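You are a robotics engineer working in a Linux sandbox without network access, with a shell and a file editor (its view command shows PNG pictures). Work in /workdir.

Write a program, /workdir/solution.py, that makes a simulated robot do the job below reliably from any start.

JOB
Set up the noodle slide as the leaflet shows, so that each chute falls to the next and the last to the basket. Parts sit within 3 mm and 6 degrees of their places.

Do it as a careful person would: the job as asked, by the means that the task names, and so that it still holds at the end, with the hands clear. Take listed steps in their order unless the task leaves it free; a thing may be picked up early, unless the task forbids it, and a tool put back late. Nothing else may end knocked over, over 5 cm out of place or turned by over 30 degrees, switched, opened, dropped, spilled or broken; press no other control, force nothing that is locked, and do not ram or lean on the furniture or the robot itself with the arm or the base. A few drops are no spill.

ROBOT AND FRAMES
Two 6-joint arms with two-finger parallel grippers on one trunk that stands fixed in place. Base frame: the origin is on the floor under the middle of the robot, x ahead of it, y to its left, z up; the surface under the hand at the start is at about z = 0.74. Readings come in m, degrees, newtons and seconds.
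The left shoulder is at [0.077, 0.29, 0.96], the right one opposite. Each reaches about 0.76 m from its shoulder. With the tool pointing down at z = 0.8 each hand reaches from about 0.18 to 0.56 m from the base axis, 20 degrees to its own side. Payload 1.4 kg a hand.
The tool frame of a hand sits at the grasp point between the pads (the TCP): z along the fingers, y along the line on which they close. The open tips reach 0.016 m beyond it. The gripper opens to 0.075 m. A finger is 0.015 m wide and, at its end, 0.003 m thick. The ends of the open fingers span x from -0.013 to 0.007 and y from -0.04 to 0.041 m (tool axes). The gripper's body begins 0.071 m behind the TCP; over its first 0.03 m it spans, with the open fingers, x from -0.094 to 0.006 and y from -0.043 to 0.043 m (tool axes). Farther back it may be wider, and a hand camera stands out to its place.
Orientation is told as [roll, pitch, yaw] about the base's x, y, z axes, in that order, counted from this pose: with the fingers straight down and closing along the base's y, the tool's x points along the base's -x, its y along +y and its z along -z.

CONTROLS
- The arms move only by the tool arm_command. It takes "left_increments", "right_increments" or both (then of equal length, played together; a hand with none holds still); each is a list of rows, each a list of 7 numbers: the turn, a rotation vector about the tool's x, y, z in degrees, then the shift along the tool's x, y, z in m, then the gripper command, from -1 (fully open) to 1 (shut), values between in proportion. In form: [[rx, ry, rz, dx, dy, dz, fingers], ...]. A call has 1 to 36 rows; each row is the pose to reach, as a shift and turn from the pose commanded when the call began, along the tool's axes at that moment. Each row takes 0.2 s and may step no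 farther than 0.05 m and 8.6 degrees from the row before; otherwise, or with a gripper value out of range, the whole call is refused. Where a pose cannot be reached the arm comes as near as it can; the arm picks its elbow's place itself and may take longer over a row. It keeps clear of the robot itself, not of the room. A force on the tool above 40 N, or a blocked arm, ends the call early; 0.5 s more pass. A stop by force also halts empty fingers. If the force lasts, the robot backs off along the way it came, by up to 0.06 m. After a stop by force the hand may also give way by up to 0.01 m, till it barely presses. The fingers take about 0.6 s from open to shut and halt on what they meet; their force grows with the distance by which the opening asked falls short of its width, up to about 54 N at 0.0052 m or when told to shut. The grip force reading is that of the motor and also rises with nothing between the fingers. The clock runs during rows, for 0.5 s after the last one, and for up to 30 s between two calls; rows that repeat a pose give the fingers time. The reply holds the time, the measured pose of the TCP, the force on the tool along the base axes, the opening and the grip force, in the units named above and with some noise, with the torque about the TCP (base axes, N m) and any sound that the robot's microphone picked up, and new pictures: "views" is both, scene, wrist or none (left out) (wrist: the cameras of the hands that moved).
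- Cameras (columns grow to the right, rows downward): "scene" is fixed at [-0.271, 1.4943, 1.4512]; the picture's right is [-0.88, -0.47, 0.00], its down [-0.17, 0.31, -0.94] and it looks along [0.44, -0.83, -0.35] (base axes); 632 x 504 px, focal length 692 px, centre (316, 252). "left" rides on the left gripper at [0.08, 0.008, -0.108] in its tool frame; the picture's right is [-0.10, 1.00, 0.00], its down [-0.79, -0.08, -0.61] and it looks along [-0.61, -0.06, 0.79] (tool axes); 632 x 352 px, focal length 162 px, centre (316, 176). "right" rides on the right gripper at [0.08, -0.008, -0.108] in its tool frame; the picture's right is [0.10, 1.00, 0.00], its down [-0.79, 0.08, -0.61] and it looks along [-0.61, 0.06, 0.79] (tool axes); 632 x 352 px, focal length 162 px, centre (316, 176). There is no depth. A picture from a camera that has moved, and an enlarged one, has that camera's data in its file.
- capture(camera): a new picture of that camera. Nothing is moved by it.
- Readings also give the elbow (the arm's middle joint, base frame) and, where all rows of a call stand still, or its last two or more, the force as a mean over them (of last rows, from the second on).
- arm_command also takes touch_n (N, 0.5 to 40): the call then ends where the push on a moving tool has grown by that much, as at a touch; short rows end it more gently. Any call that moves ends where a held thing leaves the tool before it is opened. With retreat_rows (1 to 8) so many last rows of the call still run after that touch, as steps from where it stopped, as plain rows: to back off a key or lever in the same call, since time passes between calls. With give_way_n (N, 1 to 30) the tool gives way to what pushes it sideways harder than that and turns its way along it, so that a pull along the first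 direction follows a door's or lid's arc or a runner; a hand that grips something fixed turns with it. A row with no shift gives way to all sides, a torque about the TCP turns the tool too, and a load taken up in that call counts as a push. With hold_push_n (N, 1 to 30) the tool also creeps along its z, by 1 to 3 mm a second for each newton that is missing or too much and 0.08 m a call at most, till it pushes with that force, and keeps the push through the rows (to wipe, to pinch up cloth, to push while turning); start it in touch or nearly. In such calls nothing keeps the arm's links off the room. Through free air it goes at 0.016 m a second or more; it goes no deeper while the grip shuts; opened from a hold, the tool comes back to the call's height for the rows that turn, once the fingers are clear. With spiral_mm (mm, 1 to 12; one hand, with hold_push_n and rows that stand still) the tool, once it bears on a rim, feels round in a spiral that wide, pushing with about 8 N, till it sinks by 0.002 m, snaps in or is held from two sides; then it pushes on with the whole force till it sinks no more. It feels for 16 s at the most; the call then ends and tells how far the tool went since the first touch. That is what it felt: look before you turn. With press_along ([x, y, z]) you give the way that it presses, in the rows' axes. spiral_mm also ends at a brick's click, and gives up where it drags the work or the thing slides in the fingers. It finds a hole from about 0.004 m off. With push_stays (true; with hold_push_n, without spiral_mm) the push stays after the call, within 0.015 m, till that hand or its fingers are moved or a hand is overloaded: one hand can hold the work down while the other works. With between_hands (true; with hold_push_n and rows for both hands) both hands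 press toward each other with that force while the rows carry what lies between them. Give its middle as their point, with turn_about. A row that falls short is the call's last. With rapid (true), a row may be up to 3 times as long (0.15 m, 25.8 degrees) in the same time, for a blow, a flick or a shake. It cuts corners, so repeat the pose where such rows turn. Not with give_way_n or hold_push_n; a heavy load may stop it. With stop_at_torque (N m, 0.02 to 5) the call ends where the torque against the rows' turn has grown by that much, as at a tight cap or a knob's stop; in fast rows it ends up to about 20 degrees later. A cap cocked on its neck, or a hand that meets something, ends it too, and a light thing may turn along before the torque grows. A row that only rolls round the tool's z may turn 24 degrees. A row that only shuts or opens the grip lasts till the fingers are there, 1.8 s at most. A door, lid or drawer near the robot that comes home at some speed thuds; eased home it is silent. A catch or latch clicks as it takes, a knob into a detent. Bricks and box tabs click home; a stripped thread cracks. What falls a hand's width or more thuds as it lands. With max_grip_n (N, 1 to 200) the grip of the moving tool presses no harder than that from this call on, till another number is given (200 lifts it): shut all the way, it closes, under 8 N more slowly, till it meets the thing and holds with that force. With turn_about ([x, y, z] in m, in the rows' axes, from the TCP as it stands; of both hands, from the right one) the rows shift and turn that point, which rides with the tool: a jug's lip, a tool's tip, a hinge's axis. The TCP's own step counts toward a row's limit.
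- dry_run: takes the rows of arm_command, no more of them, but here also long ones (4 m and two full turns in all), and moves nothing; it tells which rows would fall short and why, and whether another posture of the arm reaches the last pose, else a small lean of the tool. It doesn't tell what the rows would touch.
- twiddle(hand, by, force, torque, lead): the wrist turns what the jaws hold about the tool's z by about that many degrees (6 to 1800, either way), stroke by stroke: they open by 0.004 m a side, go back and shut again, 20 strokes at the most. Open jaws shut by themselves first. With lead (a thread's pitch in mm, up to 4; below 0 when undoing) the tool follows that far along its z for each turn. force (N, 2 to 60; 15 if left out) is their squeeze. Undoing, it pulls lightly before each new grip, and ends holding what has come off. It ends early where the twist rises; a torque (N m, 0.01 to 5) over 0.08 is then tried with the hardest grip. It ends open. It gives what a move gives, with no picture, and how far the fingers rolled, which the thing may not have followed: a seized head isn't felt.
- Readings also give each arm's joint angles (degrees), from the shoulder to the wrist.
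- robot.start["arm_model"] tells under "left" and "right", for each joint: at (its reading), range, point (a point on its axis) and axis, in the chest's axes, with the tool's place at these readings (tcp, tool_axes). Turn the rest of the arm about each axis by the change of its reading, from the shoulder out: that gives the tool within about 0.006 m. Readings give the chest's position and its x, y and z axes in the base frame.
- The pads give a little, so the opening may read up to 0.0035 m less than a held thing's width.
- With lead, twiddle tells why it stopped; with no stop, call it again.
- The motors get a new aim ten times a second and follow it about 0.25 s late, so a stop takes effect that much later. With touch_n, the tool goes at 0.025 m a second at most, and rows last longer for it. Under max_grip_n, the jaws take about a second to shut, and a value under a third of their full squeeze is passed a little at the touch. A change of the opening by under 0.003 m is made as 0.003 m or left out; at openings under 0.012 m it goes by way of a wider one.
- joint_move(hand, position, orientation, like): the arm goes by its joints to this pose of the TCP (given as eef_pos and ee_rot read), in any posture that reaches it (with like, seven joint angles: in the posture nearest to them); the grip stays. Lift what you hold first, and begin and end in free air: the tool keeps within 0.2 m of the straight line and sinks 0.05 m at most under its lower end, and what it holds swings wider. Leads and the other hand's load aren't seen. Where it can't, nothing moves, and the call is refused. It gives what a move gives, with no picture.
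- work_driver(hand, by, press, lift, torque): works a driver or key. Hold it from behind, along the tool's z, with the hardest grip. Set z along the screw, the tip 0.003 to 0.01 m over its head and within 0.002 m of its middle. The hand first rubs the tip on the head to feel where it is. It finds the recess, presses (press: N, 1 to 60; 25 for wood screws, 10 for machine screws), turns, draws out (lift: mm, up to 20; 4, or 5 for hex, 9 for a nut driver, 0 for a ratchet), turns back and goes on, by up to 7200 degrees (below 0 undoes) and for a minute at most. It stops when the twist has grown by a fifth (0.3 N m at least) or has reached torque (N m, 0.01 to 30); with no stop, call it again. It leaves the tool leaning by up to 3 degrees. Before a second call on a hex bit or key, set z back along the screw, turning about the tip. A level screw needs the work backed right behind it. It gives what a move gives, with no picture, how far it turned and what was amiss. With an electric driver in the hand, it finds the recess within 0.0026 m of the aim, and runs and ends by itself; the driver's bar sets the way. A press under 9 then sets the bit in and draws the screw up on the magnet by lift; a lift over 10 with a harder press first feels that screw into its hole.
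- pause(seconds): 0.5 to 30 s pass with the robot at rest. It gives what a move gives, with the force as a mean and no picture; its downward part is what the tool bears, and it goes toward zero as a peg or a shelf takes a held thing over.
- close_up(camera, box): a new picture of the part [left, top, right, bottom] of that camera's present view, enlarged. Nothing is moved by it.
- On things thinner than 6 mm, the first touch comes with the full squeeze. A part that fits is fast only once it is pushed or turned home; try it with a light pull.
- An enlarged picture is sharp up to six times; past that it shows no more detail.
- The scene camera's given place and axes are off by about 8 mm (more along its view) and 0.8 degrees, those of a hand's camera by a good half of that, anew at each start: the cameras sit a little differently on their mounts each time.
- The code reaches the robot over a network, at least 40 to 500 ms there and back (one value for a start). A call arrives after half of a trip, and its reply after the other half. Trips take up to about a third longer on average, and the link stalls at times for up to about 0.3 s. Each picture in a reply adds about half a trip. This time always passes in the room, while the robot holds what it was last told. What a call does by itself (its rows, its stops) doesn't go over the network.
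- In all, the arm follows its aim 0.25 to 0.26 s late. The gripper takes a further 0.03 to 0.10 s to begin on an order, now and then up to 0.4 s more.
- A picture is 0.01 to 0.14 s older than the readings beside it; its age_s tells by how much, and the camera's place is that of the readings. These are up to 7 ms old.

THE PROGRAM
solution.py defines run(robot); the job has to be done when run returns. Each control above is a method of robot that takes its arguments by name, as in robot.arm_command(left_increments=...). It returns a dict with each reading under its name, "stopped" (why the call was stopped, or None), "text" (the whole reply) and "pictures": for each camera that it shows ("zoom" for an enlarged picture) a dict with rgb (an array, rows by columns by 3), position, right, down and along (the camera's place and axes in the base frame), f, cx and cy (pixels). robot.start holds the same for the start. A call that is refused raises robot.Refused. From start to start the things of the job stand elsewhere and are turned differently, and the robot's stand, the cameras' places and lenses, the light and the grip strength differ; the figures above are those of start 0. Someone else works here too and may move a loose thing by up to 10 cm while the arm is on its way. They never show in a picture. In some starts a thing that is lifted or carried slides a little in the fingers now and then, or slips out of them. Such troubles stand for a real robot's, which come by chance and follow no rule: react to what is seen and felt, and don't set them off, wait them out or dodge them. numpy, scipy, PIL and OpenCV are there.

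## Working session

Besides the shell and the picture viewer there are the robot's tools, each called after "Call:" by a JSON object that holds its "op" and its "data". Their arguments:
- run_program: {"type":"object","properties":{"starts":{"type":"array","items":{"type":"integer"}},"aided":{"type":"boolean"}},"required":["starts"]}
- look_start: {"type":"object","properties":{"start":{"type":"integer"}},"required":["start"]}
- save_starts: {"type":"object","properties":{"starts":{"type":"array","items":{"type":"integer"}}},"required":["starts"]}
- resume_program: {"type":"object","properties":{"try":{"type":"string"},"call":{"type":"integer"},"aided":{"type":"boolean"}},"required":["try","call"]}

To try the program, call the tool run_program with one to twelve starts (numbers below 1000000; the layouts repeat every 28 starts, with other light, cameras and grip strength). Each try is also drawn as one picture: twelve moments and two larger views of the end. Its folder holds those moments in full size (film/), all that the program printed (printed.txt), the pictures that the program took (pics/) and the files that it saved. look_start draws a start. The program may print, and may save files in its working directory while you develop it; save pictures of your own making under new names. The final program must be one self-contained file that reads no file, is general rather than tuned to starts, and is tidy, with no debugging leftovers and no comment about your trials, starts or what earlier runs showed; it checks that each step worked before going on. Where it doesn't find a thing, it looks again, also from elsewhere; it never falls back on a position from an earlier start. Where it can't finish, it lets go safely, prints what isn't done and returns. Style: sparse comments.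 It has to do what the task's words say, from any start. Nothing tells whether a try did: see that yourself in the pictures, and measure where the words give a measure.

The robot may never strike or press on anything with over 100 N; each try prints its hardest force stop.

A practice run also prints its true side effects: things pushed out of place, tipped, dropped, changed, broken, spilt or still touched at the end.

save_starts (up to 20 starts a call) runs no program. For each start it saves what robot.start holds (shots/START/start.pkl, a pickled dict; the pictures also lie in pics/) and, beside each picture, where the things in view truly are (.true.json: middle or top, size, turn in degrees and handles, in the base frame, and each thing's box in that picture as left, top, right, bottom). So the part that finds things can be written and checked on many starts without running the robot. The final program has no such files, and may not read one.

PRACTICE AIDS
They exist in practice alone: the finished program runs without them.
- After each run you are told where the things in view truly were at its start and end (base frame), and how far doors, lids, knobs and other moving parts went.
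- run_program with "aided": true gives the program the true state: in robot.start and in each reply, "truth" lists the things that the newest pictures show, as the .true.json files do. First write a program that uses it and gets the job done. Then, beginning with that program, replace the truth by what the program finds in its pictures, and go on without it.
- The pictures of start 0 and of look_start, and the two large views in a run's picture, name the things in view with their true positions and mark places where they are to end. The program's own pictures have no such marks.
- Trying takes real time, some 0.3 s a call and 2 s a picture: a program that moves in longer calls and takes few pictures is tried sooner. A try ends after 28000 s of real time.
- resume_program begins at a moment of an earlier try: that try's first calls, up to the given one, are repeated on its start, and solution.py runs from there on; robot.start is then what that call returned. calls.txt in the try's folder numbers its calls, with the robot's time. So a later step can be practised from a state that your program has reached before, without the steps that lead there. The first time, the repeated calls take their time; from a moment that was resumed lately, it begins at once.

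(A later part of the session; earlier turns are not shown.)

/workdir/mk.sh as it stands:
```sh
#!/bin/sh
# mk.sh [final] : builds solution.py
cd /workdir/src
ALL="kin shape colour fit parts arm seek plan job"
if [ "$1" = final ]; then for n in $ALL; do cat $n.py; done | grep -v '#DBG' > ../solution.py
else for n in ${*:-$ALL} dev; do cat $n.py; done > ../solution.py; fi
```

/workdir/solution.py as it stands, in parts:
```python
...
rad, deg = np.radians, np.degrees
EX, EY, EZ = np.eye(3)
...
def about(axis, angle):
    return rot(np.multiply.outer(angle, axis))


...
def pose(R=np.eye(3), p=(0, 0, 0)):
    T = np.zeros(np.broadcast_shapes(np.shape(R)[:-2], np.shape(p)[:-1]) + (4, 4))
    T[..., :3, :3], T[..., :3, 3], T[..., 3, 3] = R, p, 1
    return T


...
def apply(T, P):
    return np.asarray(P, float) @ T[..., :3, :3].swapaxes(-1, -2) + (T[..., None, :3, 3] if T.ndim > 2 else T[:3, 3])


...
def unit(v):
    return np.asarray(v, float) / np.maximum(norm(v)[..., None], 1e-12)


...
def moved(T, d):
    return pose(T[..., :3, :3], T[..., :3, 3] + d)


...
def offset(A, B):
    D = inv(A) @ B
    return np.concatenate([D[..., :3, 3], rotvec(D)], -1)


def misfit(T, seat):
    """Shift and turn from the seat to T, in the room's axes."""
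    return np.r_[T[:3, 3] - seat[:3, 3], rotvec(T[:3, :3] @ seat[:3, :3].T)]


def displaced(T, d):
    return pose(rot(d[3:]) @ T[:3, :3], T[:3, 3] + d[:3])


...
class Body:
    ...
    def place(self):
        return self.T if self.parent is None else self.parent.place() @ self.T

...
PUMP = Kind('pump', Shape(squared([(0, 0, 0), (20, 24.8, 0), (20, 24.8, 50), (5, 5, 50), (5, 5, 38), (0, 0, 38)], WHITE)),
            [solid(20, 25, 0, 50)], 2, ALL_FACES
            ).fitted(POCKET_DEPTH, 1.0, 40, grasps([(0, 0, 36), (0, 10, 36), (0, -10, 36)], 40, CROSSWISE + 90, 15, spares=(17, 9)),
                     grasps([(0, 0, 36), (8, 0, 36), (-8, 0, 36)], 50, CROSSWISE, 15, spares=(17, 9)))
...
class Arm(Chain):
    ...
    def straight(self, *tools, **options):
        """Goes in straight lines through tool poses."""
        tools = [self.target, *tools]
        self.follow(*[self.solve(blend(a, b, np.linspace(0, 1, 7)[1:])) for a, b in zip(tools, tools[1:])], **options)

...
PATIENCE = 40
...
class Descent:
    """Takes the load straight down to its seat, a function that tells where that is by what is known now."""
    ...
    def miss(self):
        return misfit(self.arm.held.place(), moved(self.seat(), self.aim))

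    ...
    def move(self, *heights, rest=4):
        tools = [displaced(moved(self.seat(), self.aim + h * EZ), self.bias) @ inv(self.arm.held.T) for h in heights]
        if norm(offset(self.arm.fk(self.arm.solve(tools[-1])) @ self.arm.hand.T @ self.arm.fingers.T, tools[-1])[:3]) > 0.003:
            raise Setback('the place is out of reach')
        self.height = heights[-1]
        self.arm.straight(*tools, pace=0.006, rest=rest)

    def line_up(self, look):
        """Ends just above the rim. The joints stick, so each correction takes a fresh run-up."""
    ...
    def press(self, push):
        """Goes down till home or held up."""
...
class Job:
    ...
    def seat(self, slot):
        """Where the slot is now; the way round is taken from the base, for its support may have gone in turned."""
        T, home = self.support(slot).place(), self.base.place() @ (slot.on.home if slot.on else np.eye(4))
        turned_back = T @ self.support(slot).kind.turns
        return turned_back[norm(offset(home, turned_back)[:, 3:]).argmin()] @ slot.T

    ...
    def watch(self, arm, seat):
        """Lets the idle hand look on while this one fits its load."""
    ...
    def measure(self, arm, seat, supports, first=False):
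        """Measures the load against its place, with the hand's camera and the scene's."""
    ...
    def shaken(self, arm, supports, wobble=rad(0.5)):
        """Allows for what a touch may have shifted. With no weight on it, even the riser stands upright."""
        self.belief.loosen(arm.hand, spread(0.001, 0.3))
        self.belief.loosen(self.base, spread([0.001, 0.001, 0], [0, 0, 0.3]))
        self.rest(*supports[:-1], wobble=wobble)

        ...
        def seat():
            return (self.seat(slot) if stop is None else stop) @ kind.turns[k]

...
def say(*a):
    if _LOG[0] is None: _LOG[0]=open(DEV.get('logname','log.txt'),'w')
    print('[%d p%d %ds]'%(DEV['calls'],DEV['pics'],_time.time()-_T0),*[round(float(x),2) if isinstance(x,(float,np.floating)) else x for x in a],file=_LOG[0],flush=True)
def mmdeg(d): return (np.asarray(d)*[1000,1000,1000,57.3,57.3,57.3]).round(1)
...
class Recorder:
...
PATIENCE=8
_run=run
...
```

Call:
{"op": "run_program", "data": {"starts": [6,7], "aided": true}}

```text
start 6: the program ran to its end; ended at 528 s after 208 calls; force stops 0; side effects: none; picture: runs/029_start6/film.png
truly, at the start (base frame, m): noodle slide base middle [0.491, -0.07, 0.757], turned -91.0 degrees; post piece middle [0.389, -0.28, 0.776], turned -90.0 degrees; bamboo chute middle [0.39, 0.203, 0.77], turned -88.0 degrees; post piece middle [0.466, -0.34, 0.776], turned 26.0 degrees; post piece middle [0.389, -0.34, 0.776], turned -90.0 degrees; bamboo chute middle [0.464, 0.205, 0.77], turned -88.0 degrees; post piece middle [0.455, -0.448, 0.776], turned -77.0 degrees; post piece middle [0.389, -0.4, 0.776], turned -90.0 degrees; post piece middle [0.537, -0.399, 0.776], turned 115.0 degrees; bamboo chute middle [0.649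, 0.291, 0.766], turned -159.0 degrees; dipping cup middle [0.395, -0.47, 0.77], turned -90.0 degrees; dipping cup middle [0.457, -0.532, 0.77], turned -90.0 degrees; noodle basket middle [0.474, 0.373, 0.764], turned -88.0 degrees; spring onion dish middle [0.389, 0.37, 0.757], turned -88.0 degrees; water pump middle [0.548, -0.331, 0.77], turned -155.0 degrees; riser pipe middle [0.542, -0.475, 0.848], turned -90.0 degrees
truly, at the end (base frame, m): noodle slide base middle [0.485, -0.07, 0.757], turned -93.0 degrees; post piece middle [0.389, -0.28, 0.776], turned -90.0 degrees; bamboo chute middle [0.39, 0.203, 0.77], turned -88.0 degrees; post piece middle [0.466, -0.34, 0.776], turned 26.0 degrees; post piece middle [0.389, -0.34, 0.776], turned -90.0 degrees; bamboo chute middle [0.464, 0.205, 0.77], turned -88.0 degrees; post piece middle [0.455, -0.448, 0.776], turned -77.0 degrees; post piece middle [0.389, -0.4, 0.776], turned -90.0 degrees; post piece middle [0.537, -0.399, 0.776], turned 115.0 degrees; bamboo chute middle [0.649, 0.291, 0.766], turned -159.0 degrees; dipping cup middle [0.395, -0.47, 0.77], turned -90.0 degrees; dipping cup middle [0.457, -0.532, 0.77], turned -90.0 degrees; noodle basket middle [0.474, 0.373, 0.764], turned -88.0 degrees; spring onion dish middle [0.389, 0.37, 0.757], turned -88.0 degrees; water pump middle [0.548, -0.332, 0.773], turned -153.0 degrees; riser pipe middle [0.542, -0.475, 0.848], turned -90.0 degrees
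Not in place: pump, basket, cup, cup, dish, post, post, post, lowest chute, post, post, middle chute, post, highest chute, riser, spout

start 7: the program ran to its end; ended at 726 s after 267 calls; force stops 0; side effects: slide pump is still touched; picture: runs/029_start7/film.png
truly, at the start (base frame, m): noodle slide base middle [0.433, -0.079, 0.757], turned 176.0 degrees; post piece middle [0.384, -0.272, 0.776], turned -92.0 degrees; bamboo chute middle [0.393, 0.206, 0.77], turned -90.0 degrees; post piece middle [0.597, -0.262, 0.771], turned 77.0 degrees; post piece middle [0.382, -0.332, 0.776], turned -92.0 degrees; bamboo chute middle [0.467, 0.206, 0.77], turned -90.0 degrees; post piece middle [0.446, -0.334, 0.776], turned -92.0 degrees; post piece middle [0.38, -0.392, 0.776], turned -92.0 degrees; post piece middle [0.476, -0.454, 0.776], turned 16.0 degrees; bamboo chute middle [0.651, 0.288, 0.765], turned 72.0 degrees; dipping cup middle [0.384, -0.462, 0.77], turned -92.0 degrees; dipping cup middle [0.475, -0.522, 0.77], turned -20.0 degrees; noodle basket middle [0.482, 0.373, 0.764], turned -90.0 degrees; spring onion dish middle [0.397, 0.373, 0.757], turned -90.0 degrees; water pump middle [0.528, -0.287, 0.77], turned -92.0 degrees; riser pipe middle [0.531, -0.472, 0.848], turned -92.0 degrees
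truly, at the end (base frame, m): noodle slide base middle [0.433, -0.079, 0.757], turned 176.0 degrees; post piece middle [0.384, -0.272, 0.776], turned -92.0 degrees; bamboo chute middle [0.393, 0.206, 0.77], turned -90.0 degrees; post piece middle [0.597, -0.262, 0.771], turned 77.0 degrees; post piece middle [0.382, -0.332, 0.776], turned -92.0 degrees; bamboo chute middle [0.467, 0.206, 0.77], turned -90.0 degrees; post piece middle [0.446, -0.334, 0.776], turned -92.0 degrees; post piece middle [0.38, -0.392, 0.776], turned -92.0 degrees; post piece middle [0.476, -0.454, 0.776], turned 16.0 degrees; bamboo chute middle [0.651, 0.288, 0.765], turned 72.0 degrees; dipping cup middle [0.384, -0.462, 0.77], turned -92.0 degrees; dipping cup middle [0.475, -0.522, 0.77], turned -20.0 degrees; noodle basket middle [0.482, 0.373, 0.764], turned -90.0 degrees; spring onion dish middle [0.397, 0.373, 0.757], turned -90.0 degrees; water pump middle [0.304, -0.157, 0.812], turned 177.0 degrees; riser pipe middle [0.531, -0.472, 0.848], turned -92.0 degrees
```

```bash
cd /workdir; for s in 6 7; do N=28 W=250 ./lg 029:$s 60 9999 "TRIAL|SETBACK|TEXT"; echo; done
```

```text
80 TEXT ["right joints allow a turn about the tool's z of: [100.0, -130.0]", 'the right tool went since the first touch: [-0.0026, 0.0005, -0.0021]']
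83 TRIAL 8 [-1.5 -0.7 0.6] z 12.34 end [-7. 0.1 15. -0.4 4.7 1.2] base [-0.6 0.8 -0.] grip [6.2 0.3 0.4]
93 TEXT ["right joints allow a turn about the tool's z of: [100.0, -130.0]", 'the right tool went since the first touch: [-0.0027, -0.0016, -0.0142]']
96 TRIAL 4 [0.9 1.4 0.6] z 2.36 end [0.9 0.2 2.3 -1.8 -4.5 -0.5] base [0.3 0.4 -0.1] grip [-0.5 0.1 -0.1]
105 TEXT ["right joints allow a turn about the tool's z of: [100.0, -130.0]", 'the right tool went since the first touch: [0.0002, 0.0005, 0.0]']
108 TRIAL 12 [-1. 1.4 -0.1] z 14.19 end [2. 4.2 16.7 1.1 -1.6 0.4] base [-0.2 0.2 -0.] grip [0.4 0. 0.]
118 TEXT ["right joints allow a turn about the tool's z of: [100.0, -130.0]", 'the right tool went since the first touch: [-0.0002, -0.0012, -0.0011]']
121 TRIAL 8 [1.5 -0.8 -0.1] z 13.99 end [6.2 -0.9 15.2 1.8 -6.6 -0.3] base [-0.1 0.2 -0.1] grip [-1.4 0.2 -0.1]
122 SETBACK the arm fell short
158 TEXT ["right joints allow a turn about the tool's z of: [100.0, -130.0]", 'the right tool went since the first touch: [0.0009, -0.0003, -0.0163]']
161 TRIAL 8 [-1.5 -0.7 0.6] z 0.05 end [0.6 0.3 0.6 0.2 0.4 0.1] base [0.8 1.5 -0.1] grip [3.4 -1. 0.]
173 TEXT ["right joints allow a turn about the tool's z of: [100.0, -130.0]", 'the right tool went since the first touch: [0.0009, -0.0004, 0.0002]']
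176 TRIAL 4 [0.9 1.4 0.6] z 15.27 end [6.5 0.4 17.5 -2.8 -0.8 -1.2] base [-0.6 0.4 0.] grip [1.3 -0.3 -0.1]
187 TEXT ["right joints allow a turn about the tool's z of: [100.0, -130.0]", 'the right tool went since the first touch: [-0.002, 0.0009, -0.0009]']
190 TRIAL 12 [-1. 1.4 -0.1] z 12.98 end [-0.5 4.3 17. 1.8 -1.7 -0.7] base [-0.5 0.3 0.] grip [7.3 -0.3 -0.5]
191 SETBACK the arm fell short

79 TEXT ["right joints allow a turn about the tool's z of: [80.0, -160.0]", 'the right tool went since the first touch: [0.0012, -0.0004, -0.0009]']
82 TRIAL 8 [-1.5 -0.7 0.6] z 15.68 end [-0. 2.1 15.4 2.5 -1.8 -0.4] base [-0.5 0.2 -0.] grip [-0.2 -0.1 -0.2]
93 TEXT ["right joints allow a turn about the tool's z of: [80.0, -160.0]", 'the right tool went since the first touch: [0.0011, -0.0001, 0.0005]']
96 TRIAL 4 [0.9 1.4 0.6] z 1.43 end [1. 0.3 0.6 -0.2 0.9 -0.6] base [-0.5 -0.6 0.] grip [-0.4 -0. -0.2]
101 SETBACK the hand does not come to the place
118 TEXT ["right joints allow a turn about the tool's z of: [80.0, -160.0]", 'the right tool went since the first touch: [0.0019, 0.0018, -0.0149]']
121 TRIAL 8 [-1.5 -0.7 0.6] z 2.23 end [0.2 -0. 1.3 -0.4 2.5 0.3] base [0.4 1.5 -0.] grip [-0.3 -0.2 -0.2]
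130 TEXT ["right joints allow a turn about the tool's z of: [80.0, -160.0]", 'the right tool went since the first touch: [-0.0028, -0.0031, -0.0151]']
133 TRIAL 4 [0.9 1.4 0.6] z 1.87 end [0.2 -0.6 1.5 0.7 -2.3 -0.6] base [-0.3 -0.4 0.] grip [-0.4 -0. -0.2]
142 TEXT ["right joints allow a turn about the tool's z of: [80.0, -160.0]", 'the right tool went since the first touch: [0.0023, -0.0015, -0.0017]']
145 TRIAL 12 [-1. 1.4 -0.1] z 15.03 end [1.4 1.6 14.8 3.2 -0.4 -0.6] base [-0.4 -0.5 0.] grip [-0.1 0.1 -0.1]
155 TEXT ["right joints allow a turn about the tool's z of: [80.0, -160.0]", 'the right tool went since the first touch: [0.0011, -0.0003, 0.0007]']
158 TRIAL 8 [1.5 -0.8 -0.1] z 16.98 end [3.5 -0.6 17.5 1.4 -0.4 -0.5] base [-0.3 -0. 0.1] grip [0. -0.2 0.]
169 TEXT ["right joints allow a turn about the tool's z of: [80.0, -160.0]", 'the right tool went since the first touch: [-0.0083, -0.0052, -0.0002]']
172 TRIAL 4 [-1.3 -1.1 -0.7] z 17.12 end [-8.1 -6.3 16.9 0.1 -0.9 -0.5] base [0. -0.1 0.] grip [0. -0.2 0.2]
183 TEXT ["right joints allow a turn about the tool's z of: [80.0, -160.0]", 'the right tool went since the first touch: [0.0007, 0.0, 0.0003]']
186 TRIAL 12 [0.9 -1.4 0.1] z 1.18 end [0.9 -0.3 1. 0.3 0.8 -0.4] base [-0.4 -0.2 0.] grip [-0.3 -0.1 -0.3]
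197 TEXT ["right joints allow a turn about the tool's z of: [80.0, -160.0]", 'the right tool went since the first touch: [0.0017, -0.0014, -0.0149]']
200 TRIAL 8 [-1.1 1.3 0.4] z 1.91 end [1.1 -0.4 1.4 1.8 -0.1 -1.] base [-0.2 -0.1 0.] grip [-0.4 0. -0.2]
209 TEXT ["right joints allow a turn about the tool's z of: [80.0, -160.0]", 'the right tool went since the first touch: [-0.0009, 0.0105, 0.0]']
212 TRIAL 4 [-0.9 1.4 -0.1] z 16.93 end [-2. 12.5 16.8 -0.5 -0.4 -0.3] base [0. -0. -0.] grip [0. -0.1 0.1]
222 TEXT ["right joints allow a turn about the tool's z of: [80.0, -160.0]", 'the right tool went since the first touch: [-0.0008, -0.0026, -0.0007]']
225 TRIAL 12 [1. 1.4 -0.1] z 15.83 end [3.2 -0.8 16.2 0.8 -3.4 0.6] base [-0.3 0.1 0.] grip [0. -0.2 0.1]
235 TEXT ["right joints allow a turn about the tool's z of: [80.0, -160.0]", 'the right tool went since the first touch: [-0.0003, -0.0007, -0.0158]']
238 TRIAL 8 [0.2 1.7 -0.3] z 0.88 end [-0.3 -1. 0.3 -0.5 -0.3 -0.5] base [-0.1 -0.2 0.] grip [-0.3 -0.1 -0.1]
248 TEXT ["right joints allow a turn about the tool's z of: [80.0, -160.0]", 'the right tool went since the first touch: [0.0005, 0.0023, -0.0154]']
251 TRIAL 4 [0.9 -1.5 -0.3] z 1.95 end [0.8 0.3 1.3 -1.3 1.8 -0.6] base [-0.3 -0.2 0.] grip [-0.3 -0. -0.2]
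260 TEXT ["right joints allow a turn about the tool's z of: [90.0, -160.0]", 'the right tool went since the first touch: [-0.0002, -0.0004, 0.0004]']
```

```bash
cd /workdir && cat > src/xp.py <<'E'

class Stop(BaseException): pass
def _insert(self, arm, seat, supports):
    part=arm.held; kind=part.kind; rng=np.random.default_rng(1)
    self.watch(arm, seat()); self.measure(arm, seat(), supports, first=True)
    bias=np.zeros(6)
    for trial in range(15):
        a=rng.uniform(0,7); err=np.r_[0.0015*np.array([np.cos(a),np.sin(a)]),0,0,0,rad(rng.uniform(-0.7,0.7))]; tilt,over=[(11,0.0055),(14,0.0055),(11,0.004)][trial%3]
        wrong=lambda: displaced(seat(),err)
        b0=self.base.place(); g0=part.T
        S=seat(); signs=np.sign((S[:3,3]-arm.root)@S[:3,:2]); c=unit(S[:3,:2]@signs); corner=np.r_[signs*kind.shape.high[:2],0]
        def leaning(angle,along):
            W=wrong(); p=apply(W,corner); R=about(np.cross(EZ,c),angle)
            return moved(pose(R,p-R@p)@W,along*c)
        state=[rad(tilt),-0.003]
        d=Descent(arm,lambda:leaning(*state),kind.entry,0.003); d.bias=bias.copy()
        at=lambda: (1000*(apply(part.place(),corner)-apply(seat(),corner))).round(1)
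        d.line_up(None); bias=d.bias.copy()
        d.move(d.height-(d.miss()[2]-kind.entry+0.0035),rest=2); say('  down',at(),arm.force)
        state[1]=over; d.move(d.height,rest=2); say('  over',at(),arm.force)
        d.move(d.height-0.006,rest=2); say('  sink',at(),arm.force)
        if d.miss()[2]<kind.entry-0.0065:
            state[:]=0,0.002; d.move(d.height-0.001,rest=2); say('  level',at(),arm.force)
            state[:]=0,0; d.slack=0.004; d.press(0.003)
        z=d.miss()[2]
        self.shaken(arm,supports); self.measure(arm,seat(),supports)
        say('TRIAL',tilt,1000*over,c[:2].round(1),mmdeg(err)[[0,1,5]],'z',1000*z,'end',mmdeg(misfit(part.place(),seat())),'base',mmdeg(offset(b0,self.base.place()))[[0,1,5]],'grip',mmdeg(offset(g0,part.T))[3:])
        arm.straight(moved(arm.tool,0.03*EZ),pace=0.005)
        self.shaken(arm,supports); self.measure(arm,seat(),supports)
    raise Stop
Job.insert=_insert
PUMP.force=200; PATIENCE=2
def run(robot):
    try: _run(Recorder(robot))
    except Stop: pass
    except BaseException:
        import traceback; say(traceback.format_exc()); raise
E
./mk.sh && cat src/xp.py >> solution.py
```

```text
(no output)
```

Call:
{"op": "run_program", "data": {"starts": [6,7], "aided": true}}

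```text
start 6: the program ran to its end; ended at 231 s after 97 calls; force stops 0; side effects: none; picture: runs/030_start6/film.png
truly, at the start (base frame, m): noodle slide base middle [0.491, -0.07, 0.757], turned -91.0 degrees; post piece middle [0.389, -0.28, 0.776], turned -90.0 degrees; bamboo chute middle [0.39, 0.203, 0.77], turned -88.0 degrees; post piece middle [0.466, -0.34, 0.776], turned 26.0 degrees; post piece middle [0.389, -0.34, 0.776], turned -90.0 degrees; bamboo chute middle [0.464, 0.205, 0.77], turned -88.0 degrees; post piece middle [0.455, -0.448, 0.776], turned -77.0 degrees; post piece middle [0.389, -0.4, 0.776], turned -90.0 degrees; post piece middle [0.537, -0.399, 0.776], turned 115.0 degrees; bamboo chute middle [0.649, 0.291, 0.766], turned -159.0 degrees; dipping cup middle [0.395, -0.47, 0.77], turned -90.0 degrees; dipping cup middle [0.457, -0.532, 0.77], turned -90.0 degrees; noodle basket middle [0.474, 0.373, 0.764], turned -88.0 degrees; spring onion dish middle [0.389, 0.37, 0.757], turned -88.0 degrees; water pump middle [0.548, -0.331, 0.77], turned -155.0 degrees; riser pipe middle [0.542, -0.475, 0.848], turned -90.0 degrees
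truly, at the end (base frame, m): noodle slide base middle [0.491, -0.07, 0.757], turned -91.0 degrees; post piece middle [0.389, -0.28, 0.776], turned -90.0 degrees; bamboo chute middle [0.39, 0.203, 0.77], turned -88.0 degrees; post piece middle [0.466, -0.34, 0.776], turned 26.0 degrees; post piece middle [0.389, -0.34, 0.776], turned -90.0 degrees; bamboo chute middle [0.464, 0.205, 0.77], turned -88.0 degrees; post piece middle [0.455, -0.448, 0.776], turned -77.0 degrees; post piece middle [0.389, -0.4, 0.776], turned -90.0 degrees; post piece middle [0.537, -0.399, 0.776], turned 115.0 degrees; bamboo chute middle [0.649, 0.291, 0.766], turned -159.0 degrees; dipping cup middle [0.395, -0.47, 0.77], turned -90.0 degrees; dipping cup middle [0.457, -0.532, 0.77], turned -90.0 degrees; noodle basket middle [0.474, 0.373, 0.764], turned -88.0 degrees; spring onion dish middle [0.389, 0.37, 0.757], turned -88.0 degrees; water pump middle [0.548, -0.334, 0.773], turned -154.0 degrees; riser pipe middle [0.542, -0.475, 0.848], turned -90.0 degrees
Not in place: pump, basket, cup, cup, dish, post, post, post, lowest chute, post, post, middle chute, post, highest chute, riser, spout

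start 7: the program ran to its end; ended at 621 s after 314 calls; force stops 0; side effects: slide pump is still touched; picture: runs/030_start7/film.png
truly, at the start (base frame, m): noodle slide base middle [0.433, -0.079, 0.757], turned 176.0 degrees; post piece middle [0.384, -0.272, 0.776], turned -92.0 degrees; bamboo chute middle [0.393, 0.206, 0.77], turned -90.0 degrees; post piece middle [0.597, -0.262, 0.771], turned 77.0 degrees; post piece middle [0.382, -0.332, 0.776], turned -92.0 degrees; bamboo chute middle [0.467, 0.206, 0.77], turned -90.0 degrees; post piece middle [0.446, -0.334, 0.776], turned -92.0 degrees; post piece middle [0.38, -0.392, 0.776], turned -92.0 degrees; post piece middle [0.476, -0.454, 0.776], turned 16.0 degrees; bamboo chute middle [0.651, 0.288, 0.765], turned 72.0 degrees; dipping cup middle [0.384, -0.462, 0.77], turned -92.0 degrees; dipping cup middle [0.475, -0.522, 0.77], turned -20.0 degrees; noodle basket middle [0.482, 0.373, 0.764], turned -90.0 degrees; spring onion dish middle [0.397, 0.373, 0.757], turned -90.0 degrees; water pump middle [0.528, -0.287, 0.77], turned -92.0 degrees; riser pipe middle [0.531, -0.472, 0.848], turned -92.0 degrees
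truly, at the end (base frame, m): noodle slide base middle [0.434, -0.08, 0.757], turned 176.0 degrees; post piece middle [0.384, -0.272, 0.776], turned -92.0 degrees; bamboo chute middle [0.393, 0.206, 0.77], turned -90.0 degrees; post piece middle [0.597, -0.262, 0.771], turned 77.0 degrees; post piece middle [0.382, -0.332, 0.776], turned -92.0 degrees; bamboo chute middle [0.467, 0.206, 0.77], turned -90.0 degrees; post piece middle [0.446, -0.334, 0.776], turned -92.0 degrees; post piece middle [0.38, -0.392, 0.776], turned -92.0 degrees; post piece middle [0.476, -0.454, 0.776], turned 16.0 degrees; bamboo chute middle [0.651, 0.288, 0.765], turned 72.0 degrees; dipping cup middle [0.384, -0.462, 0.77], turned -92.0 degrees; dipping cup middle [0.475, -0.522, 0.77], turned -20.0 degrees; noodle basket middle [0.482, 0.373, 0.764], turned -90.0 degrees; spring onion dish middle [0.397, 0.373, 0.757], turned -90.0 degrees; water pump middle [0.307, -0.156, 0.798], turned -3.0 degrees; riser pipe middle [0.531, -0.472, 0.848], turned -92.0 degrees
```

```bash
cd /workdir; ls; wc -l src/*.py; cat mk.sh
```

```text
lg
mk.sh
old
pics
runs
shots
sm
solution.py
src
start0
tmp
   165 src/arm.py
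    40 src/colour.py
    54 src/dev.py
   327 src/fit.py
   628 src/job.py
   164 src/kin.py
   247 src/parts.py
   167 src/plan.py
   194 src/seek.py
   123 src/shape.py
    91 src/xa.py
    37 src/xp.py
  2237 total
#!/bin/sh
# mk.sh [final] : builds solution.py
cd /workdir/src
ALL="kin shape colour fit parts arm seek plan job"
if [ "$1" = final ]; then for n in $ALL; do cat $n.py; done | grep -v '#DBG' > ../solution.py
else for n in ${*:-$ALL} dev; do cat $n.py; done > ../solution.py; fi
```

```bash
cd /workdir; N=80 W=200 ./lg 030:7 60 9999 "TRIAL|SETBACK"; ./sm 030
```

```text
85 TRIAL 11 5.5 [0.7 0.7] [-1.4 -0.6 0.6] z 0.94 end [-0.3 -0.5 0.3 -0. -0. 0.9] base [0.2 1.1 -0.1] grip [0.1 -0.1 -0.1]
102 TRIAL 14 5.5 [0.7 0.7] [0.8 1.3 0.6] z 2.89 end [0.5 -3.2 8.5 -18.4 0.6 -0.8] base [-0.9 -0.6 0.1] grip [20.1 -0.5 -0.8]
118 TRIAL 11 4.0 [0.7 0.7] [-0.9 1.2 -0.1] z 0.61 end [-0.6 -0.2 0.6 0. -0. -0.3] base [-0.3 0.4 0.] grip [-0.1 -0. -0.1]
131 TRIAL 11 5.5 [0.7 0.7] [1.3 -0.7 -0.1] z 10.2 end [0.5 -2.6 16.1 -8.2 9.3 -0.5] base [-0.3 -0.1 -0.] grip [-0.1 -0.1 0.1]
150 TRIAL 14 5.5 [0.7 0.7] [-1.1 -1. -0.7] z 4.34 end [0.8 -1.1 7.1 -9.7 -0.9 -0.6] base [-0.8 -0.5 0.1] grip [11.1 1. -0.1]
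164 TRIAL 11 4.0 [0.7 0.7] [0.8 -1.3 0.1] z 9.53 end [0.8 -1.2 15.6 -8.9 8.9 -0.2] base [-0.4 -0.2 0.] grip [1.3 0.1 -0.3]
180 TRIAL 11 5.5 [0.7 0.7] [-1. 1.1 0.4] z 0.66 end [-0.1 0.4 0.4 -0.6 0.1 1.3] base [-0.1 -0.4 0.] grip [0.8 -0.1 0.9]
196 TRIAL 14 5.5 [0.7 0.7] [-0.8 1.3 -0.1] z 0.57 end [-0.4 0.6 0.4 -0.8 0.1 -0.5] base [0.2 0. -0.] grip [0.5 -0.2 -0.1]
212 TRIAL 11 4.0 [0.7 0.7] [0.9 1.2 -0.1] z 1.01 end [0.5 0.2 0.4 -0.8 -0.1 -0.5] base [-0.3 -0.4 0.] grip [0.5 -0. -0.1]
228 TRIAL 11 5.5 [0.7 0.7] [0.2 1.5 -0.3] z 0.8 end [0.9 0.5 0.4 -0.9 0.2 -0.7] base [-0.3 -0.3 0.] grip [0.5 -0.1 0.]
247 TRIAL 14 5.5 [0.7 0.7] [0.8 -1.3 -0.3] z 0.65 end [0.8 -1.3 2.9 -6.6 0.6 -0.4] base [-0.4 -0.4 0.] grip [8.9 0.1 0.1]
260 TRIAL 11 4.0 [0.7 0.7] [-1.5 -0.4 0.7] z 10.03 end [-0.6 0.4 15.9 -6.6 9.4 -0.5] base [-0.1 -0.4 -0.] grip [0. 0. -0.1]
277 TRIAL 11 5.5 [0.7 0.7] [1.4 0.7 0.3] z 1.28 end [0.8 0. 0.9 0.4 0.2 0.1] base [-0.2 -0.5 0.] grip [0.3 -0.1 -0.1]
294 TRIAL 14 5.5 [0.7 0.7] [-1.2 -0.9 -0.3] z 0.39 end [0.1 0.4 0.3 -0.8 -0. -0.9] base [-0.3 -0.3 0.] grip [1.8 -0.1 -0.1]
310 TRIAL 11 4.0 [0.7 0.7] [0.6 1.4 0.7] z 0.97 end [0.4 -0.2 0.4 -0.9 -0. -0.2] base [-0.4 -0.3 0.] grip [0.4 -0. -0.1]
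== 6 [96 p41 130s] 73 place is out of reach;81 place is out of reach;
== 7 [314 p125 419s] 
```

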